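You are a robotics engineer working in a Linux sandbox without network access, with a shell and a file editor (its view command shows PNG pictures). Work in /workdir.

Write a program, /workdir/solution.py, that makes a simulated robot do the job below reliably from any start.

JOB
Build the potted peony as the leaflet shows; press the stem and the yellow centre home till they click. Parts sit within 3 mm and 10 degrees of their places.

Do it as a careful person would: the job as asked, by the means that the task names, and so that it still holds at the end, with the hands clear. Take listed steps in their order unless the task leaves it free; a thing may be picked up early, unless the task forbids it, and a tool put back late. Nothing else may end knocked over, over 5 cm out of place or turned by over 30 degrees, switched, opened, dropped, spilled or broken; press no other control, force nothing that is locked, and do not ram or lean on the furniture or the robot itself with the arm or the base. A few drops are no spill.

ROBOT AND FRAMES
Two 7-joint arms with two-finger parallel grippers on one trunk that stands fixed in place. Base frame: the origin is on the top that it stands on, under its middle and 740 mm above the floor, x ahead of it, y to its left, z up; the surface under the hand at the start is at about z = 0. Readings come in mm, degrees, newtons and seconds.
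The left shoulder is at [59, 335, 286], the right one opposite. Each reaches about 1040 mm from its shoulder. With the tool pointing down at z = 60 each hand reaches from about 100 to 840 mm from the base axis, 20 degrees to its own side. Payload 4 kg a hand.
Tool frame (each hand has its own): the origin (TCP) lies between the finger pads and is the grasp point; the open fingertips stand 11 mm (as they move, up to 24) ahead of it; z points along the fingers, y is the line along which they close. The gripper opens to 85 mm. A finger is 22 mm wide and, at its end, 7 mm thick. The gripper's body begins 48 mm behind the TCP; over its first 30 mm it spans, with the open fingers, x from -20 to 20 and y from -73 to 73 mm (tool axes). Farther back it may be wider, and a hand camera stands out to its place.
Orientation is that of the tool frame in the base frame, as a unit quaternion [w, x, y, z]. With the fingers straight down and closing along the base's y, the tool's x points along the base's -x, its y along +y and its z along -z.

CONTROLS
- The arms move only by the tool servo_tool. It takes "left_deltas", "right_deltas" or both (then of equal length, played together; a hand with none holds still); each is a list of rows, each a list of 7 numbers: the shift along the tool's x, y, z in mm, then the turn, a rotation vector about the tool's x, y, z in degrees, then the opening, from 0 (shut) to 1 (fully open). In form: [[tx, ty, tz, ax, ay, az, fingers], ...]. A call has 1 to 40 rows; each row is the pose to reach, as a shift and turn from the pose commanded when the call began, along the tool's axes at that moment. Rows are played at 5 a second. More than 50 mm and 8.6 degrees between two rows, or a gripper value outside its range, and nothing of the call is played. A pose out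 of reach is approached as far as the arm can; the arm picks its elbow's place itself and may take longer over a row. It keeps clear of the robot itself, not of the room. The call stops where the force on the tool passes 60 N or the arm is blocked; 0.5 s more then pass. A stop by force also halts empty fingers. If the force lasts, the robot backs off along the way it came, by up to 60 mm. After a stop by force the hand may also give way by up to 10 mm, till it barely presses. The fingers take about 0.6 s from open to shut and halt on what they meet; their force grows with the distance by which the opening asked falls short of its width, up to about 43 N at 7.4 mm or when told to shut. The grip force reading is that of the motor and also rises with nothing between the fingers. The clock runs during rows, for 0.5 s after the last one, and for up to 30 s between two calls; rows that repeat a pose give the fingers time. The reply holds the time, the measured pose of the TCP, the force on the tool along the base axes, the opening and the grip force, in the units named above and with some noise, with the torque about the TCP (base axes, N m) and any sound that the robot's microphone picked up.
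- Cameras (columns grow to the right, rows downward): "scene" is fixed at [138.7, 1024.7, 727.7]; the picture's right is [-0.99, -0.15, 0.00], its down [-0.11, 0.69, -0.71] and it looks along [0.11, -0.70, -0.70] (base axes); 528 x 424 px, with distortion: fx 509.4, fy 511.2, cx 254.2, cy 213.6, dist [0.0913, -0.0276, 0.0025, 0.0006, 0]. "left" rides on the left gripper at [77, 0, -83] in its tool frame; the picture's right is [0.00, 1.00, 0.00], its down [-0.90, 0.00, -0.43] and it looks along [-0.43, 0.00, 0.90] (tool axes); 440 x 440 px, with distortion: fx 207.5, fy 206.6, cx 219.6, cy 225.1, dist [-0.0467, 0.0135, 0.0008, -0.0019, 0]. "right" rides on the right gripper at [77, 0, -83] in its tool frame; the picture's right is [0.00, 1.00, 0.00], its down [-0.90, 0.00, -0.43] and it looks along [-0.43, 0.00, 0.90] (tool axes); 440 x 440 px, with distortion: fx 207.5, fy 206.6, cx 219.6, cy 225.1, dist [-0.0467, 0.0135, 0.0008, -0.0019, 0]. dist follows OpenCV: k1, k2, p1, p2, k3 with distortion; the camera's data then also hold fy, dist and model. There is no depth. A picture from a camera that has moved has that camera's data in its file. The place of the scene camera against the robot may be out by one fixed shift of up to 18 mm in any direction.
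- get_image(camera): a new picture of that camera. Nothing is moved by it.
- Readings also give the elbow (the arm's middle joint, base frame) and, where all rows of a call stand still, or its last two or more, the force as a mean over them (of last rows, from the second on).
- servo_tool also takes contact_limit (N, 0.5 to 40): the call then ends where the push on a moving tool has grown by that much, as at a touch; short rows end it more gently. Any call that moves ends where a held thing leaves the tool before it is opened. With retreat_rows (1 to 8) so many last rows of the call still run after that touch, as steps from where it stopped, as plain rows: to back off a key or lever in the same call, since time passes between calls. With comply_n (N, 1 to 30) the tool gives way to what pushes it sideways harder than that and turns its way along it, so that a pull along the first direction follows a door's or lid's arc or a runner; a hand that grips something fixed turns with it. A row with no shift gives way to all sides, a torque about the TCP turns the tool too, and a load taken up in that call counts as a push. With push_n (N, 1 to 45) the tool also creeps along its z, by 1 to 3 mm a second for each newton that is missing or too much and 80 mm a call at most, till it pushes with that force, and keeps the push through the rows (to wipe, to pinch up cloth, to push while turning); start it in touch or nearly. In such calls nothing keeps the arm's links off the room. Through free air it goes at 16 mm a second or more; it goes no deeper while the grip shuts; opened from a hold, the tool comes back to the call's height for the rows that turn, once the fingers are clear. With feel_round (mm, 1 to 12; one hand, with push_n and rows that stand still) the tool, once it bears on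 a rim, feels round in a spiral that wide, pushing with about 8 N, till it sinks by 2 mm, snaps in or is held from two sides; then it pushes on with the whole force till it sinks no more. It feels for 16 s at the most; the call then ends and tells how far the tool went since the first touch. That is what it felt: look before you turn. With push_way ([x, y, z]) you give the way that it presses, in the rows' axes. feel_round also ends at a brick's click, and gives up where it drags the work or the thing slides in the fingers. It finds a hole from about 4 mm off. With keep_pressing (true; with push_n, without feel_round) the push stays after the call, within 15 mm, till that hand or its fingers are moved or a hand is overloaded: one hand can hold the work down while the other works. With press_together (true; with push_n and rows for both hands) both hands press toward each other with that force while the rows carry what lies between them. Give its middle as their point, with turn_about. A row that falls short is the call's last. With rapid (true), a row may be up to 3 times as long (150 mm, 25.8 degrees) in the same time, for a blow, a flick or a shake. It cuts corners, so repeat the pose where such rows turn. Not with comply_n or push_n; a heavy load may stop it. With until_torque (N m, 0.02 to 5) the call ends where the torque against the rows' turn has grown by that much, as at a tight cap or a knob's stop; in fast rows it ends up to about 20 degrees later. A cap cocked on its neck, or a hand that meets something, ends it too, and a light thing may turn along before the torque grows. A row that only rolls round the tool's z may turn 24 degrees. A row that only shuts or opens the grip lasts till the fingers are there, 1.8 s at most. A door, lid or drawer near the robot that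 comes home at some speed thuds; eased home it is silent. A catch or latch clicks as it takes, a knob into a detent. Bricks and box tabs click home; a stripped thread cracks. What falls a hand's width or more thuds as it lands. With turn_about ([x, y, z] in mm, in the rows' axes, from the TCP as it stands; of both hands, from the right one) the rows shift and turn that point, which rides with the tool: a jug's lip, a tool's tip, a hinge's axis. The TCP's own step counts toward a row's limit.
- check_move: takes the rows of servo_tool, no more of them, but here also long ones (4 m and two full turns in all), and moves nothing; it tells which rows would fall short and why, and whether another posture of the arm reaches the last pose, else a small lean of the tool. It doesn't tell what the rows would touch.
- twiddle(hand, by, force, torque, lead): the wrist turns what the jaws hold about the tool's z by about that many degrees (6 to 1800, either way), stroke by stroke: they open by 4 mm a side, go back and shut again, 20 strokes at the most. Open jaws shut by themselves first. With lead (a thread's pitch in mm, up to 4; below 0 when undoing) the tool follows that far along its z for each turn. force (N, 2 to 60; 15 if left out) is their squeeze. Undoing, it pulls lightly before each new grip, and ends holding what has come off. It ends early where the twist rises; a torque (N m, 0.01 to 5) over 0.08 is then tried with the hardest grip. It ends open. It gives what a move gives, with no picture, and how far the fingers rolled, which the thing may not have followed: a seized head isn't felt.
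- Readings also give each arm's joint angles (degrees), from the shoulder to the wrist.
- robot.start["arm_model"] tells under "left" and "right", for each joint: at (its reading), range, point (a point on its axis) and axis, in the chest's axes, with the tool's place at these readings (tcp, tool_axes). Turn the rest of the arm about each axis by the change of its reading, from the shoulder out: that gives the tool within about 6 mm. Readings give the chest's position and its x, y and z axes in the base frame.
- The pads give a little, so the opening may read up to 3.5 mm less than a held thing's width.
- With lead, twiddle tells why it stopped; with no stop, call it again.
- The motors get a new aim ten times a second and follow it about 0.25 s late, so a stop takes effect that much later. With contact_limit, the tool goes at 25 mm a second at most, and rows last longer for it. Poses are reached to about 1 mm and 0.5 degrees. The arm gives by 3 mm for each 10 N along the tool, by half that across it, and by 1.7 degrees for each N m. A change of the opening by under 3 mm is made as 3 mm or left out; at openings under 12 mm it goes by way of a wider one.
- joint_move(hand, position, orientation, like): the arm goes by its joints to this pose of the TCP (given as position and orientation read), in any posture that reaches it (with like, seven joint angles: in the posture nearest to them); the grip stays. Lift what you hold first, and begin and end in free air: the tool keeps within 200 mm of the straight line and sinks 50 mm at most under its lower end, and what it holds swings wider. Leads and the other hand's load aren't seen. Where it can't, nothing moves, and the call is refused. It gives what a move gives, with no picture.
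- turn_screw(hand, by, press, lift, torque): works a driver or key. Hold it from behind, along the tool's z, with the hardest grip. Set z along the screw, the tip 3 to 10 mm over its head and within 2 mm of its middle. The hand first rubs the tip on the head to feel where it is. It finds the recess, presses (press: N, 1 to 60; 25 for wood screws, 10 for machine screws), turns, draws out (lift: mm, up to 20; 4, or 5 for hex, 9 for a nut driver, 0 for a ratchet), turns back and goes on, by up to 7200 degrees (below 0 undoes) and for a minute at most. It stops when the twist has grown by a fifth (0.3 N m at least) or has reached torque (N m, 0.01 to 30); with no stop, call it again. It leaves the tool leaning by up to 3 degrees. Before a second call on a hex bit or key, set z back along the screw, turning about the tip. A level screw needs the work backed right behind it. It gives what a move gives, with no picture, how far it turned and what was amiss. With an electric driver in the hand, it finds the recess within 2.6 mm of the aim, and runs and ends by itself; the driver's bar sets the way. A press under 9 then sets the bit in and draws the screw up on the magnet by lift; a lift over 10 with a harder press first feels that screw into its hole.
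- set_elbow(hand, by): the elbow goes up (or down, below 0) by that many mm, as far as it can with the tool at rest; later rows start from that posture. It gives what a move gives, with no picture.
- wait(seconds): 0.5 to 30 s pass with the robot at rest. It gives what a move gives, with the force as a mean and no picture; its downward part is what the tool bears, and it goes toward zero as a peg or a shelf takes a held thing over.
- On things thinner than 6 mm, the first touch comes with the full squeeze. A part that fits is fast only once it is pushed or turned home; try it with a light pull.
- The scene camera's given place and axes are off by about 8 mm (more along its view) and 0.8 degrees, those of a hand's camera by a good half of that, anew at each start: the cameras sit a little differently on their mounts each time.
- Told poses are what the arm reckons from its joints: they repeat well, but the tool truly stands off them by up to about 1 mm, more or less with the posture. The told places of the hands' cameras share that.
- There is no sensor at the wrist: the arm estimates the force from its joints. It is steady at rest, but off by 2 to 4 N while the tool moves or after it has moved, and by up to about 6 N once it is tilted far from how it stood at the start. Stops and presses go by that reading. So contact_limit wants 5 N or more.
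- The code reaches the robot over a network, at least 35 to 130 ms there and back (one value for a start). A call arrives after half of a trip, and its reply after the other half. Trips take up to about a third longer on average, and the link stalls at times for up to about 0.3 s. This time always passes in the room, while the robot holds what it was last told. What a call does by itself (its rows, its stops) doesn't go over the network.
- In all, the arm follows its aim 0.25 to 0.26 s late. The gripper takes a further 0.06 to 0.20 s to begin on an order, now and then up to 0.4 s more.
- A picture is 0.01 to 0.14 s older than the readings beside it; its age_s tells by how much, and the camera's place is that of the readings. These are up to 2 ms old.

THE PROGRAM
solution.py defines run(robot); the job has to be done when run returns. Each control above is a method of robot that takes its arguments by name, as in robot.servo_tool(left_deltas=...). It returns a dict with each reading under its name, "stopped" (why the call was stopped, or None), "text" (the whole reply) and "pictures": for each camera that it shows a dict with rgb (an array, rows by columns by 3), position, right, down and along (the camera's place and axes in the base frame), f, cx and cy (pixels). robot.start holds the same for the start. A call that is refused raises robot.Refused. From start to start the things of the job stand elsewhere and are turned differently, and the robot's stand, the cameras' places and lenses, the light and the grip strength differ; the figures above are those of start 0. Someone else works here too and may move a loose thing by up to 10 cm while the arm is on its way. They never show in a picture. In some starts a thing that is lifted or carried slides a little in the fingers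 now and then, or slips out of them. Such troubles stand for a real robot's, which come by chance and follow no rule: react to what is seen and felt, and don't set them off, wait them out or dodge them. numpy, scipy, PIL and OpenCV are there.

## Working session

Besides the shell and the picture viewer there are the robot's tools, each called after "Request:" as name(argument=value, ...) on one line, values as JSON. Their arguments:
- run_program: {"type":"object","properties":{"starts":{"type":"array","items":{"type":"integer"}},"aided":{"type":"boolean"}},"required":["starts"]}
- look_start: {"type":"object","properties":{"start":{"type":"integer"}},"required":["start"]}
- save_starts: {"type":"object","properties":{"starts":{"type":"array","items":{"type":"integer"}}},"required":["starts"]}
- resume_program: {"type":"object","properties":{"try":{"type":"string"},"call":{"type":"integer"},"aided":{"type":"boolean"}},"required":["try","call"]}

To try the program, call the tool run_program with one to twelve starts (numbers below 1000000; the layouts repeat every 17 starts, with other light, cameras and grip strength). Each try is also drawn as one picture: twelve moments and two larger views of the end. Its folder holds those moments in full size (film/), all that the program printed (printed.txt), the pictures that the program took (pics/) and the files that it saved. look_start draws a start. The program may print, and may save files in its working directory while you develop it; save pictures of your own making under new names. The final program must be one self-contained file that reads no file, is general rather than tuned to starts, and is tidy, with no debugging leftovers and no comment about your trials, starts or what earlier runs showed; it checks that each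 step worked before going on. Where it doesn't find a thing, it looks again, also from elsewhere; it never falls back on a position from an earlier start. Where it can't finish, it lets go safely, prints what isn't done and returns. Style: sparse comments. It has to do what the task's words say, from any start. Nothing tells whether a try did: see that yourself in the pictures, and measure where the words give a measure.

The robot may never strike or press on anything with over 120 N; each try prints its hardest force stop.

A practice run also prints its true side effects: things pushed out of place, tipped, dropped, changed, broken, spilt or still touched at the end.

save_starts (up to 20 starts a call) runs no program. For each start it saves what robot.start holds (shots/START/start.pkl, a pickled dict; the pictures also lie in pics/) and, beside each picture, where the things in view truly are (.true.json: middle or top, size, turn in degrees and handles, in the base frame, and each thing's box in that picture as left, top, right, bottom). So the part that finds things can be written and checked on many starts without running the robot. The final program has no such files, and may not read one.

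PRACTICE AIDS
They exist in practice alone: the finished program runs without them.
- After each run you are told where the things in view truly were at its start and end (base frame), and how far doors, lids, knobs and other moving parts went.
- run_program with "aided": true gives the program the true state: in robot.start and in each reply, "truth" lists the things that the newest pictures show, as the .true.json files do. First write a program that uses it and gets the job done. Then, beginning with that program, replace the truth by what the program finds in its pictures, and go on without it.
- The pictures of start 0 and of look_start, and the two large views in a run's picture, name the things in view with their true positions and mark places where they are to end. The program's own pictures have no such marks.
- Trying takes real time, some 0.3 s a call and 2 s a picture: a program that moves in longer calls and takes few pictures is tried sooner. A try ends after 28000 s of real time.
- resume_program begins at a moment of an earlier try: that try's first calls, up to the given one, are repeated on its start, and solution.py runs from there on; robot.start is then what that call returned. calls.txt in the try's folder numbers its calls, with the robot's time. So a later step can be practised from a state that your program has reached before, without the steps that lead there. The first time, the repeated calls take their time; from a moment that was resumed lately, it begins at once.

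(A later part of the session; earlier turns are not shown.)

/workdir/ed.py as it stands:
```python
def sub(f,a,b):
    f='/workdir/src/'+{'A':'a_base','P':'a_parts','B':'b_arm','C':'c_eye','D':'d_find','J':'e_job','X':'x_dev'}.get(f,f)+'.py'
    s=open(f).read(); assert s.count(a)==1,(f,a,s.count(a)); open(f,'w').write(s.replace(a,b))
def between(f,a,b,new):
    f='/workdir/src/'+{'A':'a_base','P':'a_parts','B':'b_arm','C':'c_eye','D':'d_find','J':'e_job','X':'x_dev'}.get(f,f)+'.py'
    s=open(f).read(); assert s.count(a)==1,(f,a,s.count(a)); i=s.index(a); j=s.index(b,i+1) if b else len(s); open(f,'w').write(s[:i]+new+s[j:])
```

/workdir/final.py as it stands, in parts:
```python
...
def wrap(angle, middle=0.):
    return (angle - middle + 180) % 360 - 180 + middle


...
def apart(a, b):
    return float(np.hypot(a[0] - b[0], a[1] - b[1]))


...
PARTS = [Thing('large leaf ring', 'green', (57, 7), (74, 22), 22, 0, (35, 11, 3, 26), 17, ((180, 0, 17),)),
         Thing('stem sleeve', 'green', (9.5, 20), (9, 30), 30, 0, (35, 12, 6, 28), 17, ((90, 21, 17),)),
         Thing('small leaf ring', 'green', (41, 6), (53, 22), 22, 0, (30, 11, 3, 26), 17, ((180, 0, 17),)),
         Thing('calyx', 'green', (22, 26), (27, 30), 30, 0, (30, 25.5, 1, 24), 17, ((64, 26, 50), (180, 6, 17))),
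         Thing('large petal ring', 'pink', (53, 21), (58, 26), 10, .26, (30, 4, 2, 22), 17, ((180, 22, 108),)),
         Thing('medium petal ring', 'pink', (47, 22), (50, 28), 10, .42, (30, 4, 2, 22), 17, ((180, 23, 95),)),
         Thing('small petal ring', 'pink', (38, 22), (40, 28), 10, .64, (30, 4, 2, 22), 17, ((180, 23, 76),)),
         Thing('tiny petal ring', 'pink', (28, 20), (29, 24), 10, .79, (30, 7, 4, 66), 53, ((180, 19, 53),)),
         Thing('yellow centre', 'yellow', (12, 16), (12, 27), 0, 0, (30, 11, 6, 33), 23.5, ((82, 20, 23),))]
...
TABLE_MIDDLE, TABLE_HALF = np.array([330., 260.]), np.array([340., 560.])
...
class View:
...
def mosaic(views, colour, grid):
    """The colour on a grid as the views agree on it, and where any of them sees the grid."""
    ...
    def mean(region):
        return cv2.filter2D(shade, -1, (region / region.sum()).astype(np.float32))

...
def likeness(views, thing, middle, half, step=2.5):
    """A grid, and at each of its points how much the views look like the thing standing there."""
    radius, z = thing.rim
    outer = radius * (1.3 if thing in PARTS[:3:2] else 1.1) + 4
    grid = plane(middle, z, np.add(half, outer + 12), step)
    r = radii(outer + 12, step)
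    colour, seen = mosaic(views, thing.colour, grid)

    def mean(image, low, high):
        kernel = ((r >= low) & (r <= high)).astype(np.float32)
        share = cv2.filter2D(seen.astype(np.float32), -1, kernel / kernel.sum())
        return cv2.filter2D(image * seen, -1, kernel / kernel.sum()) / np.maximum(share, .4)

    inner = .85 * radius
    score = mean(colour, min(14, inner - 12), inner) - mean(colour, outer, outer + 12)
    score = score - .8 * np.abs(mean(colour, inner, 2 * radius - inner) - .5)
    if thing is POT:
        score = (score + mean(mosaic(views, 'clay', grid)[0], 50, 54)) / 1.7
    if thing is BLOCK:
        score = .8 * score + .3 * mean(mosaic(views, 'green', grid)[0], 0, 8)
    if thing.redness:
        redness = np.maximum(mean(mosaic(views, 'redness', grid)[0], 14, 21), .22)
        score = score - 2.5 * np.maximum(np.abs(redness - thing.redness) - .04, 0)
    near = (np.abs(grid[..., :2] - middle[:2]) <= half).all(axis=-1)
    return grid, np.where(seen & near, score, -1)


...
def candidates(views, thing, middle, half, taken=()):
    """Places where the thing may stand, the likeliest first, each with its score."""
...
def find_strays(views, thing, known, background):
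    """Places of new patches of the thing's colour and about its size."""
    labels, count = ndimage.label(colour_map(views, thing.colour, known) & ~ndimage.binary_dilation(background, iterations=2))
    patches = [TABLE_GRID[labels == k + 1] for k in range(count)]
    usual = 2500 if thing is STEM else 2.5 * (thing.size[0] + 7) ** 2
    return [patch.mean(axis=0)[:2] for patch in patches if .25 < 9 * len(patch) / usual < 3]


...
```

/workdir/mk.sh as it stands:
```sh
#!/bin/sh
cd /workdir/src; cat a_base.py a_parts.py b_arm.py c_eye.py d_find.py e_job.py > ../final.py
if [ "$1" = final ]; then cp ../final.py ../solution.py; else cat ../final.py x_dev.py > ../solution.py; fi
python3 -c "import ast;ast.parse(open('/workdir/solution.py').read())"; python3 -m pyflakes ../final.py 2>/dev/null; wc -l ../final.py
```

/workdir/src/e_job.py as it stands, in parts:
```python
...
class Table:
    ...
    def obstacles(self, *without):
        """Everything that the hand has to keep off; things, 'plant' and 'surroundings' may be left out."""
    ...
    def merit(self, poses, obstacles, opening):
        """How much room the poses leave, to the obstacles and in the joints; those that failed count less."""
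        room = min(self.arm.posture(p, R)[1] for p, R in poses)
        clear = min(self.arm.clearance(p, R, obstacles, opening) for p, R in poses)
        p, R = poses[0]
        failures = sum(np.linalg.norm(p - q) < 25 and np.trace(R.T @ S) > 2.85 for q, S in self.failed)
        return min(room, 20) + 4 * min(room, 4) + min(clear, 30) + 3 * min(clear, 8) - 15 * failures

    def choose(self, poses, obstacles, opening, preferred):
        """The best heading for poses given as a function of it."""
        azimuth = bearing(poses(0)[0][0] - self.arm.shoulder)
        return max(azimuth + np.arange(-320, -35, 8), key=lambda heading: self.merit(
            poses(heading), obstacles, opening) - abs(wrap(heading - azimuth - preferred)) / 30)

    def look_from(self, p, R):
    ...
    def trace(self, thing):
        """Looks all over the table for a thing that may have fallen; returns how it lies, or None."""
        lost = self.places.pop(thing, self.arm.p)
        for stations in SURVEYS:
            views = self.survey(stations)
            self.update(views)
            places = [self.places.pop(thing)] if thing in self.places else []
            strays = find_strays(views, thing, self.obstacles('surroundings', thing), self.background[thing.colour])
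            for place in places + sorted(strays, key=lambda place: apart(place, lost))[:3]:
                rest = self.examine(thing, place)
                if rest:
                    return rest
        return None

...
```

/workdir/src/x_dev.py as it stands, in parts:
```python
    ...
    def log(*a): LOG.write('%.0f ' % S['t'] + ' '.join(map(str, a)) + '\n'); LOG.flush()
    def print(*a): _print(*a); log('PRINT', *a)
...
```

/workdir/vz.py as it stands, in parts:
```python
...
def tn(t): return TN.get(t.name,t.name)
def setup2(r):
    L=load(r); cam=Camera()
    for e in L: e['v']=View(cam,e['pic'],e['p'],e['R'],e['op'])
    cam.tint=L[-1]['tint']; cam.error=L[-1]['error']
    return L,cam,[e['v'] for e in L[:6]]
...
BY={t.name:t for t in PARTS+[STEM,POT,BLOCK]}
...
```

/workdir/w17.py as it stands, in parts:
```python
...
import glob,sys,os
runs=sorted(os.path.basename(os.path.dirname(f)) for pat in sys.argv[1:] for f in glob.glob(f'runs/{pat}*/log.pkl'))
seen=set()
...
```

```bash
cd /workdir && cat > t.py <<'E'
from ed import *
sub('P',"10, .64,","10, .6,"); sub('P',"10, .79,","10, .71,")
sub('D',"redness = np.maximum(mean(mosaic(views, 'redness', grid)[0], 14, 21), .22)","redness = np.clip(mean(mosaic(views, 'redness', grid)[0], 14, 21), .22, .75)")
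sub('J','''        return max(azimuth + np.arange(-320, -35, 8), key=lambda heading: self.merit(
            poses(heading), obstacles, opening) - abs(wrap(heading - azimuth - preferred)) / 30)
''','''        return azimuth + max(range(-320, -35, 8), key=lambda turned: self.merit(poses(azimuth + turned), obstacles, opening)
                             - abs(turned - preferred) / 30 - max(abs(turned + 180) - 105, 0) / 3)
''')
between('J','''            places = [self.places.pop(thing)]''','''                rest = self.examine''','''            places = [self.places.pop(thing)] if thing in self.places else []
            known = self.obstacles('surroundings', thing)
            strays = find_strays(views, thing, known, self.background[thing.colour])
            places += sorted(strays, key=lambda place: apart(place, lost))[:3]
            places += [place for _, place in candidates(views, thing, TABLE_MIDDLE, TABLE_HALF, known[:, :3])[:2]]
            for place in places:
''')
E
python3 t.py; ./mk.sh; cat > w18.py <<'E'
from vz import *
import glob,sys,os
runs=sorted(os.path.basename(os.path.dirname(f)) for pat in sys.argv[1:] for f in glob.glob(f'runs/{pat}*/log.pkl'))
seen=set()
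for r in runs[::-1]:
    n=r.split('start')[1]
    if n in seen: continue
    seen.add(n)
    L,cam,S=setup2(r); T={}
    if not L[0]['truth']: continue
    for e in L[:12]:
        for t in e['truth'] or []: T.setdefault(t['name'],t)
    out=[]
    for th in PARTS[4:8]:
        P=np.array(T[tn(th)]['centre'][:2],float)
        C=candidates(S,th,TABLE_MIDDLE,TABLE_HALF,[])
        good=max([v for v,p in C if apart(p,P)<14],default=0); bad=max([v for v,p in C if apart(p,P)>=14],default=0)
        out.append('%.2f/%s'%(good,'%.2f'%bad if bad>0 else '    '))
    near=[]
    for e in L:
        if e['tag']=='look_from/look_at' and 4<=e['built']<8 and e['truth']:
            th=PARTS[e['built']]; t={x['name']:x for x in e['truth']}.get(tn(th))
            if t and t['centre'][2]<20 and apart(e['p'],t['centre'])<100:
                P=np.array(t['centre'][:2],float); near.append('%.2f'%max([v for v,p in candidates([e['v']],th,P,30) if apart(p,P)<14],default=0))
    print('%3s'%n,' '.join(out+['|']+near).replace('0.','.'),flush=True)
E
python3 w18.py 022 014
```

```text
1479 ../final.py
 67 .95/.67 .72/.60 .85/.27 .83/     | .94 .92 .93 .96 .94 .93 .95
 66 .99/.75 .90/.32 .87/.30 .72/     | .93 .96 .94 .96
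 65 .96/.73 .91/.63 .80/.36 .90/     | .94 .95 .84 .96
 64 .90/.67 .88/.54 .84/.36 .93/     | .92 .95 .93 .95
 61 .86/.81 .83/.22 .70/.44 .82/     | .84 .88 .87 .99
 54 .93/.69 .89/.57 .84/.36 .86/     | .92 .91 .92 .93 .95 .93 .99 .96
 52 .89/.61 .72/.49 .80/.15 .35/     | .91 .93 .93 .98 .97 1.00 1.00
 51 .96/.71 .90/.57 .87/.35 .89/     | .94 .96 .94 .93 .94 .95 .95 .95
 50 .92/.76 .86/.54 .88/.33 .95/     |
 48 .91/.56 .63/.48 .67/.35 .85/     |
 46 .97/.71 .83/.57 .84/.36 .88/     |
 45 .87/.82 .79/.21 .77/.35 .89/     |
 43 .99/.76 .88/.53 .84/.35 .88/     |
 42 .99/.70 .90/.35 .88/.33 .89/     |
 41 .89/.68 .89/.58 .83/.35 .89/     |
 36 .89/.69 .90/.55 .83/.40 .85/     |
 35 .93/.70 .87/.54 .89/.42 .72/     |
```

```bash
cd /workdir && cat > w19.py <<'E'
from vz import *
import glob,sys,os
runs=sorted(os.path.basename(os.path.dirname(f)) for pat in sys.argv[1:] for f in glob.glob(f'runs/{pat}*/log.pkl'))
M={}
for r in runs:
    L,cam,S=setup2(r)
    for e in L:
        if e['tag'].startswith('look') and e['built']<9 and e['truth'] and e['t']>70:
            th=PARTS[e['built']]; t={x['name']:x for x in e['truth']}.get(tn(th))
            if t and t['centre'][2]<20 and apart(e['p'],t['centre'])<100 and t['tilt']<10:
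                P=np.array(t['centre'][:2],float)
                M.setdefault(th.name,[]).append([max([v for v,p in candidates([e['v']],o,P,30) if apart(p,P)<14],default=0) if o.colour==th.colour else 0 for o in PARTS])
for k,v in M.items():
    v=np.array(v); i=PARTS.index(BY[k]); print('%-18s n=%d own min %.2f'%(k,len(v),v[:,i].min()),'least margin',(v[:,i:i+1]-v).min(0).round(2))
E
python3 w19.py 022 014
```

```text
large leaf ring    n=17 own min 0.84 least margin [0.   0.84 0.35 0.84 0.84 0.84 0.84 0.84 0.84]
stem sleeve        n=17 own min 0.48 least margin [0.48 0.   0.48 0.48 0.48 0.48 0.48 0.48 0.48]
small leaf ring    n=21 own min 0.81 least margin [0.81 0.81 0.   0.72 0.81 0.81 0.81 0.81 0.81]
calyx              n=21 own min 0.00 least margin [0. 0. 0. 0. 0. 0. 0. 0. 0.]
large petal ring   n=19 own min 0.84 least margin [0.84 0.84 0.84 0.84 0.   0.32 0.84 0.84 0.84]
medium petal ring  n=19 own min 0.85 least margin [0.85 0.85 0.85 0.85 0.07 0.   0.85 0.85 0.85]
small petal ring   n=20 own min 0.84 least margin [0.84 0.84 0.84 0.84 0.82 0.21 0.   0.56 0.84]
tiny petal ring    n=22 own min 0.93 least margin [0.93 0.93 0.93 0.93 0.93 0.93 0.59 0.   0.93]
yellow centre      n=16 own min 0.58 least margin [0.58 0.58 0.58 0.58 0.58 0.58 0.58 0.58 0.  ]
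```

Request:
run_program(starts=[53,55,56,57,58,59,60,62,63], aided=true)

```text
start 53: the program ran to its end; ended at 472 s after 378 calls; force stops 0; side effects: none; picture: runs/023_start53/film.png
truly, at the start (base frame, mm): mossy clay pot middle [345.0, 384.0, 41.0], turned -97.0 degrees; large leaf ring middle [322.0, 660.0, 11.0], turned 90.0 degrees; green stem sleeve middle [584.0, 110.0, 15.0], turned -154.0 degrees; small leaf ring middle [255.0, 25.0, 11.0], turned 119.0 degrees; green calyx middle [256.0, 278.0, 15.0], turned -12.0 degrees; large petal ring middle [466.0, 242.0, 13.0], turned 1.0 degrees; medium petal ring middle [477.0, 369.0, 14.0], turned 4.0 degrees; small petal ring middle [159.0, 432.0, 14.0], turned 91.0 degrees; tiny petal ring middle [157.0, 569.0, 12.0], turned -50.0 degrees; flower stem middle [268.0, 521.0, 104.0], turned -106.0 degrees; yellow flower centre middle [131.0, 238.0, 13.0], turned -87.0 degrees; teal succulent middle [350.0, -97.0, 25.0], turned -16.0 degrees; red berry cluster middle [428.0, -97.0, 26.0], turned 58.0 degrees; teal succulent middle [272.0, -97.0, 25.0], turned -90.0 degrees; cream rose middle [350.0, -173.0, 26.0], turned 21.0 degrees; drilled board middle [350.0, -135.0, 9.0], turned -90.0 degrees
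truly, at the end (base frame, mm): mossy clay pot middle [344.0, 387.0, 41.0], turned -97.0 degrees; large leaf ring middle [345.0, 387.0, 105.0], turned 168.0 degrees; green stem sleeve middle [345.0, 387.0, 131.0], turned 23.0 degrees; small leaf ring middle [341.0, 386.0, 157.0], turned -160.0 degrees; green calyx middle [345.0, 387.0, 183.0], turned 146.0 degrees; large petal ring middle [343.0, 388.0, 211.0], turned 169.0 degrees; medium petal ring middle [345.0, 387.0, 222.0], turned 147.0 degrees; small petal ring middle [345.0, 387.0, 232.0], turned 102.0 degrees; tiny petal ring middle [345.0, 386.0, 240.0], turned -92.0 degrees; yellow flower centre middle [344.0, 387.0, 253.0], turned 2.0 degrees; drilled board middle [350.0, -645.0, 9.0], turned -90.0 degrees; drilled block middle [268.0, 521.0, 17.0], turned -106.0 degrees; peony leaflet middle [644.0, 370.0, 133.0], turned -90.0 degrees; wreath ring middle [385.0, -391.0, 13.0], turned -90.0 degrees
Again: the yellow centre has moved or does not stand upright
Again: the yellow centre is not where it was
The peony is built.

start 55: the program ran to its end; ended at 432 s after 340 calls; force stops 0; side effects: none; picture: runs/023_start55/film.png
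truly, at the start (base frame, mm): mossy clay pot middle [340.0, 199.0, 41.0], turned -91.0 degrees; large leaf ring middle [441.0, 616.0, 11.0], turned -173.0 degrees; green stem sleeve middle [193.0, 484.0, 15.0], turned -36.0 degrees; small leaf ring middle [183.0, 56.0, 11.0], turned 73.0 degrees; green calyx middle [294.0, 493.0, 15.0], turned 81.0 degrees; large petal ring middle [526.0, 66.0, 13.0], turned 77.0 degrees; medium petal ring middle [280.0, 372.0, 14.0], turned 51.0 degrees; small petal ring middle [280.0, 612.0, 14.0], turned -50.0 degrees; tiny petal ring middle [162.0, 602.0, 12.0], turned 25.0 degrees; flower stem middle [498.0, 398.0, 104.0], turned -83.0 degrees; yellow flower centre middle [399.0, 403.0, 13.0], turned 3.0 degrees; drilled block middle [498.0, 398.0, 17.0], turned -83.0 degrees; peony leaflet middle [644.0, 370.0, 133.0], turned -90.0 degrees; teal succulent middle [350.0, -97.0, 25.0], turned -16.0 degrees; red berry cluster middle [428.0, -97.0, 26.0], turned 58.0 degrees; teal succulent middle [272.0, -97.0, 25.0], turned -90.0 degrees
truly, at the end (base frame, mm): mossy clay pot middle [342.0, 200.0, 41.0], turned -91.0 degrees; large leaf ring middle [342.0, 200.0, 105.0], turned -172.0 degrees; green stem sleeve middle [342.0, 200.0, 131.0], turned -129.0 degrees; small leaf ring middle [340.0, 203.0, 157.0], turned 124.0 degrees; green calyx middle [342.0, 200.0, 183.0], turned 23.0 degrees; large petal ring middle [343.0, 198.0, 211.0], turned -68.0 degrees; medium petal ring middle [342.0, 200.0, 222.0], turned 9.0 degrees; small petal ring middle [342.0, 200.0, 232.0], turned -133.0 degrees; tiny petal ring middle [342.0, 199.0, 240.0], turned -62.0 degrees; yellow flower centre middle [342.0, 200.0, 253.0], turned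 -59.0 degrees; drilled board middle [350.0, -645.0, 9.0], turned -90.0 degrees; drilled block middle [498.0, 398.0, 17.0], turned -83.0 degrees; wreath ring middle [385.0, -391.0, 13.0], turned -90.0 degrees
The peony is built.

start 56: the program ran to its end; ended at 448 s after 357 calls; force stops 0; side effects: none; picture: runs/023_start56/film.png
truly, at the start (base frame, mm): mossy clay pot middle [427.0, 192.0, 41.0], turned -177.0 degrees; large leaf ring middle [425.0, 470.0, 11.0], turned -89.0 degrees; green stem sleeve middle [420.0, -114.0, 15.0], turned 75.0 degrees; small leaf ring middle [292.0, -30.0, 11.0], turned -48.0 degrees; green calyx middle [284.0, 350.0, 15.0], turned -98.0 degrees; large petal ring middle [448.0, 44.0, 13.0], turned -112.0 degrees; medium petal ring middle [215.0, 125.0, 14.0], turned 51.0 degrees; small petal ring middle [231.0, 480.0, 14.0], turned 173.0 degrees; tiny petal ring middle [287.0, 237.0, 12.0], turned 176.0 degrees; flower stem middle [406.0, 307.0, 104.0], turned -77.0 degrees; yellow flower centre middle [482.0, 326.0, 13.0], turned 112.0 degrees; teal succulent middle [350.0, -197.0, 25.0], turned -16.0 degrees; red berry cluster middle [428.0, -197.0, 26.0], turned 58.0 degrees; teal succulent middle [272.0, -197.0, 25.0], turned -90.0 degrees; drilled block middle [406.0, 307.0, 17.0], turned -77.0 degrees; drilled board middle [350.0, -235.0, 9.0], turned -90.0 degrees
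truly, at the end (base frame, mm): mossy clay pot middle [427.0, 192.0, 41.0], turned -177.0 degrees; large leaf ring middle [428.0, 192.0, 105.0], turned -68.0 degrees; small leaf ring middle [431.0, 192.0, 157.0], turned -2.0 degrees; green calyx middle [428.0, 193.0, 183.0], turned -106.0 degrees; large petal ring middle [429.0, 191.0, 211.0], turned -23.0 degrees; medium petal ring middle [428.0, 192.0, 222.0], turned 123.0 degrees; small petal ring middle [428.0, 192.0, 232.0], turned 117.0 degrees; tiny petal ring middle [428.0, 192.0, 240.0], turned -20.0 degrees; yellow flower centre middle [427.0, 192.0, 253.0], turned 84.0 degrees; peony leaflet middle [641.0, 260.0, 133.0], turned -88.0 degrees; drilled block middle [405.0, 307.0, 17.0], turned -77.0 degrees; wreath ring middle [385.0, -491.0, 13.0], turned -90.0 degrees; drilled board middle [350.0, -745.0, 9.0], turned -90.0 degrees
Again: the large leaf ring has moved or does not stand upright
Again: the large leaf ring is not where it was
Again: the yellow centre is not where it was
The peony is built.

start 57: the program ran to its end; ended at 470 s after 364 calls; force stops 0; side effects: none; picture: runs/023_start57/film.png
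truly, at the start (base frame, mm): mossy clay pot middle [444.0, 305.0, 41.0], turned -33.0 degrees; large leaf ring middle [383.0, 641.0, 11.0], turned -175.0 degrees; green stem sleeve middle [212.0, 461.0, 15.0], turned 49.0 degrees; small leaf ring middle [183.0, 15.0, 11.0], turned -16.0 degrees; green calyx middle [202.0, 392.0, 15.0], turned -88.0 degrees; large petal ring middle [451.0, 63.0, 13.0], turned -174.0 degrees; medium petal ring middle [272.0, 247.0, 14.0], turned 45.0 degrees; small petal ring middle [171.0, 559.0, 14.0], turned 153.0 degrees; tiny petal ring middle [286.0, 432.0, 12.0], turned -174.0 degrees; flower stem middle [418.0, 508.0, 104.0], turned -89.0 degrees; yellow flower centre middle [126.0, 657.0, 13.0], turned -119.0 degrees; teal succulent middle [350.0, -97.0, 25.0], turned -16.0 degrees; red berry cluster middle [428.0, -97.0, 26.0], turned 58.0 degrees; drilled block middle [418.0, 508.0, 17.0], turned -89.0 degrees; teal succulent middle [272.0, -97.0, 25.0], turned -90.0 degrees; drilled board middle [350.0, -135.0, 9.0], turned -90.0 degrees
truly, at the end (base frame, mm): mossy clay pot middle [444.0, 305.0, 41.0], turned -33.0 degrees; large leaf ring middle [444.0, 305.0, 105.0], turned -104.0 degrees; green stem sleeve middle [445.0, 305.0, 131.0], turned 25.0 degrees; small leaf ring middle [446.0, 307.0, 157.0], turned 50.0 degrees; green calyx middle [445.0, 305.0, 183.0], turned -84.0 degrees; large petal ring middle [444.0, 302.0, 211.0], turned -94.0 degrees; medium petal ring middle [445.0, 305.0, 222.0], turned 152.0 degrees; small petal ring middle [444.0, 304.0, 232.0], turned 87.0 degrees; tiny petal ring middle [443.0, 305.0, 240.0], turned 166.0 degrees; yellow flower centre middle [444.0, 305.0, 253.0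], turned 166.0 degrees; peony leaflet middle [646.0, 349.0, 133.0], turned -89.0 degrees; drilled board middle [350.0, -645.0, 9.0], turned -90.0 degrees; drilled block middle [418.0, 508.0, 17.0], turned -89.0 degrees; wreath ring middle [385.0, -391.0, 13.0], turned -90.0 degrees
Again: the stem sleeve has moved or does not stand upright
Again: the stem sleeve is not where it was
Again: the medium petal ring is not where it was
The peony is built.

start 58: the program ran to its end; ended at 448 s after 364 calls; force stops 0; side effects: none; picture: runs/023_start58/film.png
truly, at the start (base frame, mm): mossy clay pot middle [451.0, 118.0, 41.0], turned -128.0 degrees; large leaf ring middle [431.0, 386.0, 11.0], turned -98.0 degrees; green stem sleeve middle [481.0, 12.0, 15.0], turned 64.0 degrees; small leaf ring middle [118.0, -202.0, 11.0], turned -75.0 degrees; green calyx middle [307.0, 453.0, 15.0], turned -179.0 degrees; large petal ring middle [434.0, -89.0, 13.0], turned 177.0 degrees; medium petal ring middle [295.0, -47.0, 14.0], turned -6.0 degrees; small petal ring middle [125.0, 89.0, 14.0], turned -176.0 degrees; tiny petal ring middle [240.0, 119.0, 12.0], turned -77.0 degrees; flower stem middle [261.0, 273.0, 104.0], turned -126.0 degrees; peony leaflet middle [648.0, 124.0, 133.0], turned -90.0 degrees; drilled block middle [261.0, 273.0, 17.0], turned -126.0 degrees; teal succulent middle [350.0, -347.0, 25.0], turned -16.0 degrees; red berry cluster middle [428.0, -347.0, 26.0], turned 58.0 degrees; teal succulent middle [272.0, -347.0, 25.0], turned -90.0 degrees
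truly, at the end (base frame, mm): mossy clay pot middle [451.0, 118.0, 41.0], turned -128.0 degrees; large leaf ring middle [451.0, 117.0, 105.0], turned -79.0 degrees; green stem sleeve middle [451.0, 118.0, 131.0], turned -150.0 degrees; small leaf ring middle [455.0, 117.0, 157.0], turned -12.0 degrees; green calyx middle [451.0, 117.0, 183.0], turned -53.0 degrees; large petal ring middle [452.0, 116.0, 211.0], turned -43.0 degrees; medium petal ring middle [451.0, 117.0, 222.0], turned 111.0 degrees; small petal ring middle [451.0, 117.0, 232.0], turned -111.0 degrees; tiny petal ring middle [451.0, 117.0, 240.0], turned -77.0 degrees; yellow flower centre middle [451.0, 118.0, 253.0], turned 14.0 degrees; peony leaflet middle [648.0, 124.0, 133.0], turned -90.0 degrees; pine cone middle [272.0, -423.0, 30.0], turned -53.0 degrees; wreath ring middle [385.0, -641.0, 13.0], turned -90.0 degrees; cream rose middle [350.0, -423.0, 26.0], turned 21.0 degrees; teal succulent middle [428.0, -423.0, 25.0], turned 95.0 degrees; teal succulent middle [272.0, -347.0, 25.0], turned -90.0 degrees
Again: the medium petal ring has moved or does not stand upright
Again: the medium petal ring is not where it was
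The peony is built.

start 59: the program ran to its end; ended at 1860 s after 1153 calls; force stops 0; side effects: none; picture: runs/023_start59/film.png
truly, at the start (base frame, mm): mossy clay pot middle [377.0, 377.0, 41.0], turned -105.0 degrees; large leaf ring middle [380.0, 650.0, 11.0], turned 80.0 degrees; green stem sleeve middle [239.0, 424.0, 15.0], turned 80.0 degrees; small leaf ring middle [150.0, 123.0, 11.0], turned -161.0 degrees; green calyx middle [263.0, 480.0, 15.0], turned -170.0 degrees; large petal ring middle [445.0, 126.0, 13.0], turned 0.0 degrees; medium petal ring middle [283.0, 237.0, 14.0], turned -2.0 degrees; small petal ring middle [154.0, 659.0, 14.0], turned -73.0 degrees; tiny petal ring middle [397.0, 239.0, 12.0], turned 100.0 degrees; flower stem middle [383.0, 504.0, 104.0], turned -104.0 degrees; yellow flower centre middle [478.0, 257.0, 13.0], turned 102.0 degrees; teal succulent middle [350.0, -97.0, 25.0], turned -16.0 degrees; red berry cluster middle [428.0, -97.0, 26.0], turned 58.0 degrees; teal succulent middle [272.0, -97.0, 25.0], turned -90.0 degrees; drilled block middle [383.0, 504.0, 17.0], turned -104.0 degrees; drilled board middle [350.0, -135.0, 9.0], turned -90.0 degrees
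truly, at the end (base frame, mm): mossy clay pot middle [377.0, 377.0, 41.0], turned -105.0 degrees; large leaf ring middle [376.0, 378.0, 105.0], turned 171.0 degrees; green stem sleeve middle [377.0, 378.0, 131.0], turned 85.0 degrees; small leaf ring middle [377.0, 374.0, 157.0], turned -79.0 degrees; large petal ring middle [376.0, 380.0, 211.0], turned 125.0 degrees; medium petal ring middle [377.0, 378.0, 222.0], turned 103.0 degrees; small petal ring middle [154.0, 659.0, 14.0], turned -73.0 degrees; tiny petal ring middle [397.0, 239.0, 12.0], turned 100.0 degrees; flower stem middle [377.0, 377.0, 152.0], turned -123.0 degrees; red berry cluster middle [428.0, -97.0, 26.0], turned 58.0 degrees; drilled board middle [350.0, -645.0, 9.0], turned -90.0 degrees; teal succulent middle [350.0, -97.0, 25.0], turned -16.0 degrees; teal succulent middle [428.0, -173.0, 25.0], turned 95.0 degrees; cream rose middle [350.0, -173.0, 26.0], turned 21.0 degrees; drilled board middle [350.0, -135.0, 9.0], turned -90.0 degrees; wreath ring middle [385.0, -391.0, 13.0], turned -90.0 degrees
Again: the calyx is not between the fingers
Again: the calyx is not where it was
Again: the small petal ring is not to be seen
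Again: the small petal ring is not to be seen
Again: the small petal ring is not to be seen
Again: the small petal ring is not to be seen
Again: the small petal ring is not to be seen
Again: the arm falls short
Again: the small petal ring is not to be seen
Again: the arm falls short
Again: the small petal ring is not to be seen
Again: the arm falls short
Not finished, as a step keeps failing. Not in place: small petal ring, tiny petal ring, yellow centre

start 60: the program ran to its end; ended at 440 s after 347 calls; force stops 0; side effects: none; picture: runs/023_start60/film.png
truly, at the start (base frame, mm): mossy clay pot middle [397.0, 246.0, 41.0], turned 46.0 degrees; large leaf ring middle [440.0, 536.0, 11.0], turned -169.0 degrees; green stem sleeve middle [391.0, -7.0, 15.0], turned -95.0 degrees; small leaf ring middle [230.0, -65.0, 11.0], turned 110.0 degrees; green calyx middle [229.0, 481.0, 15.0], turned -37.0 degrees; large petal ring middle [463.0, 81.0, 13.0], turned -84.0 degrees; medium petal ring middle [168.0, 90.0, 14.0], turned -127.0 degrees; tiny petal ring middle [257.0, 315.0, 12.0], turned -74.0 degrees; flower stem middle [358.0, 397.0, 104.0], turned -99.0 degrees; yellow flower centre middle [257.0, 203.0, 13.0], turned 39.0 degrees; drilled block middle [358.0, 397.0, 17.0], turned -99.0 degrees; teal succulent middle [350.0, -197.0, 25.0], turned -16.0 degrees; red berry cluster middle [428.0, -197.0, 26.0], turned 58.0 degrees; teal succulent middle [272.0, -197.0, 25.0], turned -90.0 degrees; peony leaflet middle [644.0, 270.0, 133.0], turned -90.0 degrees; drilled board middle [350.0, -235.0, 9.0], turned -90.0 degrees
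truly, at the end (base frame, mm): mossy clay pot middle [398.0, 247.0, 41.0], turned 46.0 degrees; large leaf ring middle [399.0, 248.0, 105.0], turned -56.0 degrees; small leaf ring middle [395.0, 249.0, 157.0], turned 168.0 degrees; large petal ring middle [400.0, 249.0, 211.0], turned 62.0 degrees; medium petal ring middle [398.0, 248.0, 222.0], turned -61.0 degrees; small petal ring middle [398.0, 248.0, 232.0], turned 170.0 degrees; tiny petal ring middle [399.0, 247.0, 240.0], turned -92.0 degrees; yellow flower centre middle [398.0, 247.0, 253.0], turned -178.0 degrees; peony leaflet middle [644.0, 270.0, 133.0], turned -90.0 degrees; drilled block middle [358.0, 397.0, 17.0], turned -99.0 degrees; wreath ring middle [385.0, -491.0, 13.0], turned -90.0 degrees; drilled board middle [350.0, -745.0, 9.0], turned -90.0 degrees
The peony is built.

start 62: the program ran to its end; ended at 464 s after 343 calls; force stops 0; side effects: none; picture: runs/023_start62/film.png
truly, at the start (base frame, mm): mossy clay pot middle [381.0, 360.0, 41.0], turned -160.0 degrees; large leaf ring middle [377.0, 645.0, 11.0], turned 159.0 degrees; green stem sleeve middle [133.0, 256.0, 15.0], turned 7.0 degrees; small leaf ring middle [265.0, 30.0, 11.0], turned 99.0 degrees; green calyx middle [187.0, 538.0, 15.0], turned 106.0 degrees; large petal ring middle [476.0, 35.0, 13.0], turned 178.0 degrees; medium petal ring middle [401.0, 177.0, 14.0], turned -3.0 degrees; small petal ring middle [79.0, 619.0, 14.0], turned -139.0 degrees; tiny petal ring middle [248.0, 290.0, 12.0], turned 172.0 degrees; flower stem middle [301.0, 502.0, 104.0], turned -85.0 degrees; yellow flower centre middle [509.0, 251.0, 13.0], turned 13.0 degrees; teal succulent middle [350.0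, -97.0, 25.0], turned -16.0 degrees; red berry cluster middle [428.0, -97.0, 26.0], turned 58.0 degrees; teal succulent middle [272.0, -97.0, 25.0], turned -90.0 degrees; drilled block middle [301.0, 502.0, 17.0], turned -85.0 degrees; cream rose middle [350.0, -173.0, 26.0], turned 21.0 degrees
truly, at the end (base frame, mm): mossy clay pot middle [381.0, 360.0, 41.0], turned -160.0 degrees; large leaf ring middle [381.0, 360.0, 105.0], turned -122.0 degrees; green stem sleeve middle [382.0, 360.0, 131.0], turned 92.0 degrees; small leaf ring middle [378.0, 361.0, 157.0], turned 161.0 degrees; large petal ring middle [381.0, 358.0, 211.0], turned -109.0 degrees; medium petal ring middle [381.0, 360.0, 222.0], turned 97.0 degrees; small petal ring middle [381.0, 360.0, 232.0], turned 136.0 degrees; tiny petal ring middle [382.0, 360.0, 240.0], turned -23.0 degrees; yellow flower centre middle [381.0, 360.0, 253.0], turned -123.0 degrees; drilled board middle [350.0, -645.0, 9.0], turned -90.0 degrees; peony leaflet middle [639.0, 343.0, 133.0], turned -90.0 degrees; drilled block middle [301.0, 502.0, 17.0], turned -85.0 degrees; wreath ring middle [385.0, -391.0, 13.0], turned -90.0 degrees
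The peony is built.

start 63: the program ran to its end; ended at 404 s after 333 calls; force stops 0; side effects: none; picture: runs/023_start63/film.png
truly, at the start (base frame, mm): mossy clay pot middle [345.0, 251.0, 41.0], turned 180.0 degrees; large leaf ring middle [401.0, 505.0, 11.0], turned -112.0 degrees; green stem sleeve middle [347.0, 148.0, 15.0], turned -140.0 degrees; small leaf ring middle [266.0, -72.0, 11.0], turned -8.0 degrees; green calyx middle [294.0, 352.0, 15.0], turned -101.0 degrees; large petal ring middle [450.0, 15.0, 13.0], turned 172.0 degrees; medium petal ring middle [222.0, 105.0, 14.0], turned 92.0 degrees; small petal ring middle [169.0, 459.0, 14.0], turned -34.0 degrees; tiny petal ring middle [214.0, 235.0, 12.0], turned 14.0 degrees; flower stem middle [478.0, 327.0, 104.0], turned -118.0 degrees; yellow flower centre middle [464.0, 172.0, 13.0], turned -157.0 degrees; peony leaflet middle [638.0, 289.0, 133.0], turned -90.0 degrees; drilled block middle [478.0, 327.0, 17.0], turned -118.0 degrees; red berry cluster middle [428.0, -197.0, 26.0], turned 58.0 degrees; teal succulent middle [350.0, -197.0, 25.0], turned -16.0 degrees; teal succulent middle [272.0, -197.0, 25.0], turned -90.0 degrees
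truly, at the end (base frame, mm): mossy clay pot middle [345.0, 251.0, 41.0], turned 180.0 degrees; large leaf ring middle [345.0, 252.0, 105.0], turned -92.0 degrees; green stem sleeve middle [345.0, 252.0, 131.0], turned -3.0 degrees; small leaf ring middle [347.0, 254.0, 157.0], turned 40.0 degrees; green calyx middle [345.0, 252.0, 183.0], turned -144.0 degrees; large petal ring middle [344.0, 251.0, 211.0], turned -116.0 degrees; medium petal ring middle [345.0, 252.0, 222.0], turned 149.0 degrees; small petal ring middle [345.0, 252.0, 232.0], turned -91.0 degrees; tiny petal ring middle [344.0, 252.0, 240.0], turned 175.0 degrees; yellow flower centre middle [345.0, 251.0, 253.0], turned 16.0 degrees; drilled block middle [478.0, 327.0, 17.0], turned -118.0 degrees; wreath ring middle [385.0, -491.0, 13.0], turned -90.0 degrees; drilled board middle [350.0, -745.0, 9.0], turned -90.0 degrees; peony leaflet middle [638.0, 289.0, 133.0], turned -90.0 degrees
The peony is built.
```

```bash
cd /workdir; ls; cat runs/023_start59/log.txt | head -150
```

```text
dump.py
dump2.py
e1.py
e2.py
e3.py
e4.py
e5.py
ed.py
err.pkl
final.py
kin.py
lay.pkl
lay.py
ld.py
lib0.py
lib1.py
mk.sh
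mont.py
pics
runs
shots
solution.py
src
src_v1
start0
stat1.py
t.py
t_hold.py
trk.py
v
vz.py
w1.py
w10.py
w11.py
w12.py
w13.py
w14.py
w15.py
w16.py
w17.py
w18.py
w19.py
w2.py
w3.py
w4.py
w5.py
w6.py
w7.py
w8.py
w9.py
75 prepared [-3.2 -0.3 -6.2  0.5 -0.4 -0.1] {'stem holder': [385.0, 502.0], 'pot': [375.0, 378.0], 'large petal': [442.0, 128.0], 'stem sleeve': [239.0, 425.0], 'tiny petal ': [396.0, 239.0], 'small leaf ': [153.0, 124.0], 'yellow cent': [478.0, 258.0], 'large leaf ': [380.0, 651.0], 'calyx': [263.0, 481.0], 'medium peta': [283.0, 239.0]} 270 155 731.0
76   heading rel -104 room 49 clear 102
79   joint_move [-30.6   4.5   0.  112.3  -0.3  63.  -73.2] [331.7 489.1 254.5]
79    -> [-27.9, 4.4, 3.3, 112.4, -0.7, 63.0, -72.4]
93   feel False short -0.6 z 174.4 take_stem
97   heading rel -104 room 44 clear 113
101   socket (array([375.4, 378. ,  82. ]), array([  1.2,  -0.3, 169. ])) pic 22
107   feel True short 13.3 z 224.3 plant
111   !! [376.7, 377.5, 223.2] 7.9  ['heard: snap']
111   press True 223.2 [-1.8 -0.3 17.8]
115   heading rel -240 room 44 clear 30
128   feel False short 0.4 z 36.5 pick
131 picked large leaf ring [379.9 650.1] w 18.0 tilt 35 foot [15.3  0.  34. ] pic 25
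131   heading rel -112 room 22 clear 105
138   follow 0.37 [0. 0. 0. 0. 0.]
138   stem [376.1 377.7] pic 27
141   follow 0.36 [0. 0. 0. 0. 0.]
153   feel True short 2.9 z 130.5 thread
158   threaded True
158   heading rel -136 room 53 clear 11
158   heading rel -144 room 56 clear 9
170   feel False short -0.5 z 36.5 pick
173 picked stem sleeve [238.6 424.1] w 16.9 tilt 35 foot [13.7  0.  35.2] pic 31
173   heading rel -112 room 22 clear 127
178   follow 0.20 [0. 0. 0. 0. 0.]
178   stem [376.1 377.8] pic 33
181   follow 0.22 [0. 0. 0. 0. 0.]
191   feel True short 2.9 z 152.6 thread
196   threaded True
196   heading rel -120 room 43 clear 69
202   joint_move [ 62.2   9.7   0.  138.6 -13.3  38.3 -44.6] [116.6 128.  128.7]
202    -> [59.2, 9.6, -2.9, 138.5, -12.7, 38.3, -45.0]
211   feel False short 1.1 z 37.4 pick
214 picked small leaf ring [152.5 124.8] w 16.9 tilt 30 foot [14.9  0.  34.6] pic 37
214   heading rel -112 room 25 clear 157
221   follow 0.51 [0. 0. 0. 0. 0.]
221   stem [375.9 377.6] pic 39
224   follow 0.51 [0. 0. 0. 0. 0.]
233   feel True short 2.7 z 183.1 thread
238   threaded True
238   heading rel -120 room 52 clear 40
238   heading rel -128 room 53 clear 35
241   joint_move [-39.9  11.    0.  133.9 -12.6  41.  -47. ] [267.6 446.1 136.6]
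241    -> [-37.6, 11.1, 3.0, 133.8, -13.3, 41.2, -45.8]
251   feel True short 1.8 z 52.7 pick
252 PRINT Again: the calyx is not between the fingers
257   heading rel -144 room 65 clear 41
257   heading rel -144 room 48 clear 35
261 PRINT Again: the calyx is not where it was
266   heading rel -88 room 19 clear 50
266   heading rel -136 room 51 clear 35
277   feel False short 0.7 z 51.6 pick
279 picked calyx [266.6 459.5] w 16.9 tilt 30 foot [23.3  0.  46.4] pic 46
279   heading rel -112 room 23 clear 169
285   follow 0.49 [0. 0. 0. 0. 0.]
285   stem [375.8 377.4] pic 48
287   follow 0.49 [0. 0. 0. 0. 0.]
295   feel True short 2.7 z 219.5 thread
300   threaded True
300   heading rel -200 room 40 clear 30
307   set_elbow 43 [ -2.  43. -49. 101.  36.  65. -13.] -> [ 17.  34. -17. 102.  14.  57.   7.] rise 39 shift 0.5 dt 2.0
317   feel False short 0.9 z 30.5 pick
320 picked large petal ring [441.5 127.2] w 18.0 tilt 30 foot [12.  0. 28.] pic 52
320   heading rel -112 room 26 clear 157
328   follow 0.45 [ 0.5 -0.1 -0.3  0.2  0.1]
328   stem [376.  377.6] pic 54
331   follow 0.43 [ 0.7 -0.1 -0.5  0.2  0.1]
338   feel True short 3.2 z 228.4 thread
342   threaded True
342   heading rel -192 room 66 clear 33
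355   feel True short 1.4 z 31.0 pick
358 picked medium petal ring [282.2 238.5] w 16.9 tilt 30 foot [12.9  0.  28.5] pic 58
358   heading rel -112 room 26 clear 157
366   follow 0.42 [0. 0. 0. 0. 0.]
366   stem [375.9 377.9] pic 60
369   follow 0.34 [0. 0. 0. 0. 0.]
376   feel True short 3.1 z 239.2 thread
379   threaded True
407   examine small petal ring [280.5 469. ] None pic 70 [([154.0, 659.0, 14.0], 0)]
428   examine small petal ring [281.3 251.2] None pic 73 [([154.0, 659.0, 14.0], 0)]
440   set_elbow 42 [-84.  32.  68. 132. -44.  54.   3.] -> [-105.   21.   35.  132.  -28.   42.  -18.] rise 35 shift 0.3 dt 2.0
444   examine small petal ring [-82.1 549.6] None pic 76 [([154.0, 659.0, 14.0], 0)]
487   examine small petal ring [275.1 468.7] None pic 85 [([154.0, 659.0, 14.0], 0)]
508   examine small petal ring [279.6 252. ] None pic 88 [([154.0, 659.0, 14.0], 0)]
528   set_elbow 41 [ 81. -36. -26. 114.  -7. 105.  53.] -> [133. -27. -11. 114.  -2. 102.  14.] rise 37 shift 0.4 dt 2.6
534   examine small petal ring [ -6.3 301.5] None pic 91 [([154.0, 659.0, 14.0], 0)]
534 PRINT Again: the small petal ring is not to be seen
568   set_elbow 50 [-76.  34.  69. 130. -36.  53.  46.] -> [-101.   22.   31.  130.  -15.   42.   18.] rise 44 shift 0.1 dt 2.1
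574   examine small petal ring [-81.2 535.3] None pic 100 [([154.0, 659.0, 14.0], 0)]
598   examine small petal ring [279.2 251.9] None pic 103 [([154.0, 659.0, 14.0], 0)]
614   examine small petal ring [272.3 468.7] None pic 106 [([154.0, 659.0, 14.0], 0)]
657   set_elbow 73 [ 49. -39. -40. 131. -15.  87.  61.] -> [ 98. -22. -24. 132.  -6.  79.  21.] rise 65 shift 1.0 dt 2.6
664   examine small petal ring [ -8.1 271.3] None pic 115 [([154.0, 659.0, 14.0], 0)]
683   examine small petal ring [ 31.5 342.5] None pic 118 [([154.0, 659.0, 14.0], 0)]
708   examine small petal ring [277.3 247.7] None pic 121 [([154.0, 659.0, 14.0], 0)]
708 PRINT Again: the small petal ring is not to be seen
744   examine small petal ring [276.9 261.8] None pic 130 [([154.0, 659.0, 14.0], 0)]
760   examine small petal ring [277.  469.4] None pic 133 [([154.0, 659.0, 14.0], 0)]
773   examine small petal ring [-81.9 549.1] None pic 136 [([154.0, 659.0, 14.0], 0)]
779   set_elbow 53 [-14.  28. 106.  98. -32.  96. -44.] -> [-12.   8.  83.  98. -15.  84. -68.] rise 48 shift 0.7 dt 1.9
822   examine small petal ring [278.3 254.4] None pic 145 [([154.0, 659.0, 14.0], 0)]
836   set_elbow 69 [ 17.  35.  86. 130. -42.  66.   6.] -> [ -6.  16.  44. 130. -23.  49. -23.] rise 63 shift 0.4 dt 2.3
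840   examine small petal ring [273.5 468.3] None pic 148 [([154.0, 659.0, 14.0], 0)]
867   examine small petal ring [  0. 296.] None pic 151 [([154.0, 659.0, 14.0], 0)]
867 PRINT Again: the small petal ring is not to be seen
906   examine small petal ring [-81.8 549.1] None pic 160 [([154.0, 659.0, 14.0], 0)]
930   examine small petal ring [282.5 246.7] None pic 163 [([154.0, 659.0, 14.0], 0)]
946   examine small petal ring [274.3 468.3] None pic 166 [([154.0, 659.0, 14.0], 0)]
996   examine small petal ring [  2.2 288.9] None pic 175 [([154.0, 659.0, 14.0], 0)]
1010   examine small petal ring [282. 250.] None pic 178 [([154.0, 659.0, 14.0], 0)]
1026   examine small petal ring [272.7 468.5] None pic 181 [([154.0, 659.0, 14.0], 0)]
1026 PRINT Again: the small petal ring is not to be seen
1031   joint_move [-34.3  -7.8   0.  105.9  -0.   82.   -0. ] [269.8 473.2 349.4]
1031    -> [-34.4, -7.6, 0.4, 105.7, -0.1, 82.1, 0.5]
1067   examine small petal ring [274.6 468.6] None pic 190 [([154.0, 659.0, 14.0], 0)]
1089   examine small petal ring [281.8 255.4] None pic 193 [([154.0, 659.0, 14.0], 0)]
1102   examine small petal ring [-81.8 548.4] None pic 196 [([154.0, 659.0, 14.0], 0)]
1146   examine small petal ring [272.  468.7] None pic 205 [([154.0, 659.0, 14.0], 0)]
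1169   examine small petal ring [280.3 264.2] None pic 208 [([154.0, 659.0, 14.0], 0)]
1193   examine small petal ring [ -5.4 302.6] None pic 211 [([154.0, 659.0, 14.0], 0)]
1193 PRINT Again: the small petal ring is not to be seen
1196   joint_move [153.5 -33.5   0.  107.8  -0.  105.7  -0. ] [ -2.9 298.7 412.4]
1196    -> [147.8, -33.4, -1.4, 107.8, -0.6, 105.8, 4.3]
1216   set_elbow 67 [ 91.  32. 120. 105. -28.  92. -38.] -> [132.   8. 129. 105.  -6.  80. -71.] rise 63 shift 0.4 dt 2.3
1222   ?? ['left hand out of reach, approached as far as the arm can: row 3 (row 3: joint 1 at its end (1 is at the shoulder); short by 28.0 mm and 4.0 degrees)']
1222   set_elbow 57 [ 175.  -34.   91.   88.   34.   90. -125.] -> [ 175.  -32.   94.   88.   32.   89. -123.] rise 7 shift 0.2 dt 0.9
1223   ?? ['left hand out of reach, approached as far as the arm can: row 1']
1225   ?? ['left hand out of reach, approached as far as the arm can: row 1 (row 1: joint 1 at its end (1 is at the shoulder); short by 25.0 mm and 7.0 degrees)']
1225   set_elbow 56 [ 175.  -33.   91.   88.   33.   90. -124.] -> [ 175.  -32.   93.   88.   32.   89. -123.] rise 6 shift 0.5 dt 1.0
1226   ?? ['left hand out of reach, approached as far as the arm can: row 1']
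1234   set_elbow 274 [ 17. -73.  74. 139.  67.  97.  -0.] -> [ 42. -18. 151. 138.  37.  32.  55.] rise 271 shift 1.0 dt 3.9
1246   examine small petal ring [-81.9 549.7] None pic 220 [([154.0, 659.0, 14.0], 0)]
1254   set_elbow 45 [ 82. -34. 116. 132.  39.  50. -40.] -> [106. -21. 154. 131.  15.  41. -10.] rise 42 shift 0.3 dt 2.1
1274   examine small petal ring [279.6 253. ] None pic 223 [([154.0, 659.0, 14.0], 0)]
1290   examine small petal ring [272.7 468.6] None pic 226 [([154.0, 659.0, 14.0], 0)]
1298   ?? ['left hand out of reach, approached as far as the arm can: row 7 (row 7: joint 1 at its end (1 is at the shoulder); short by 10.0 mm and 2.0 degrees)']
1298   set_elbow 88 [ 176.  -46.   93.   73.   45.   99. -101.] -> [ 175.  -45.   94.   74.   44.   98. -100.] rise 5 shift 0.7 dt 1.0
1299   ?? ['left hand out of reach, approached as far as the arm can: row 1']
1299 PRINT Again: the arm falls short
1302   ?? ['left hand out of reach, approached as far as the arm can: row 2 (row 2: joint 1 at its end (1 is at the shoulder); short by 10.0 mm and 1.0 degrees)']
1302   set_elbow 99 [ 175.  -48.   88.   72.   48.  102. -103.] -> [175. -42.  97.  72.  41.  98. -98.] rise 27 shift 0.2 dt 1.2
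1303   ?? ['left hand out of reach, approached as far as the arm can: row 1']
1305   set_elbow 78 [ 175.  -43.   94.   71.   43.   99. -100.] -> [ 175.  -43.   94.   71.   43.   99. -100.] rise 0 shift 0.2 dt 0.8
1306   ?? ['left hand out of reach, approached as far as the arm can: row 1']
1306   joint_move [36.9 23.1  0.  69.4 -0.  87.5 -0. ] [443.4  42.6 349.6]
1306    -> [36.8, 22.9, 0.0, 69.7, 0.1, 87.3, -0.2]
1346   examine small petal ring [276.1 254.5] None pic 235 [([154.0, 659.0, 14.0], 0)]
1362   examine small petal ring [272.3 468.8] None pic 238 [([154.0, 659.0, 14.0], 0)]
1375   set_elbow 46 [-83.  31.  74. 139. -54.  51. -25.] -> [-106.   19.   38.  138.  -39.   35.  -46.] rise 40 shift 0.1 dt 2.1
1377   examine small petal ring [-81.8 548.6] None pic 241 [([154.0, 659.0, 14.0], 0)]
```

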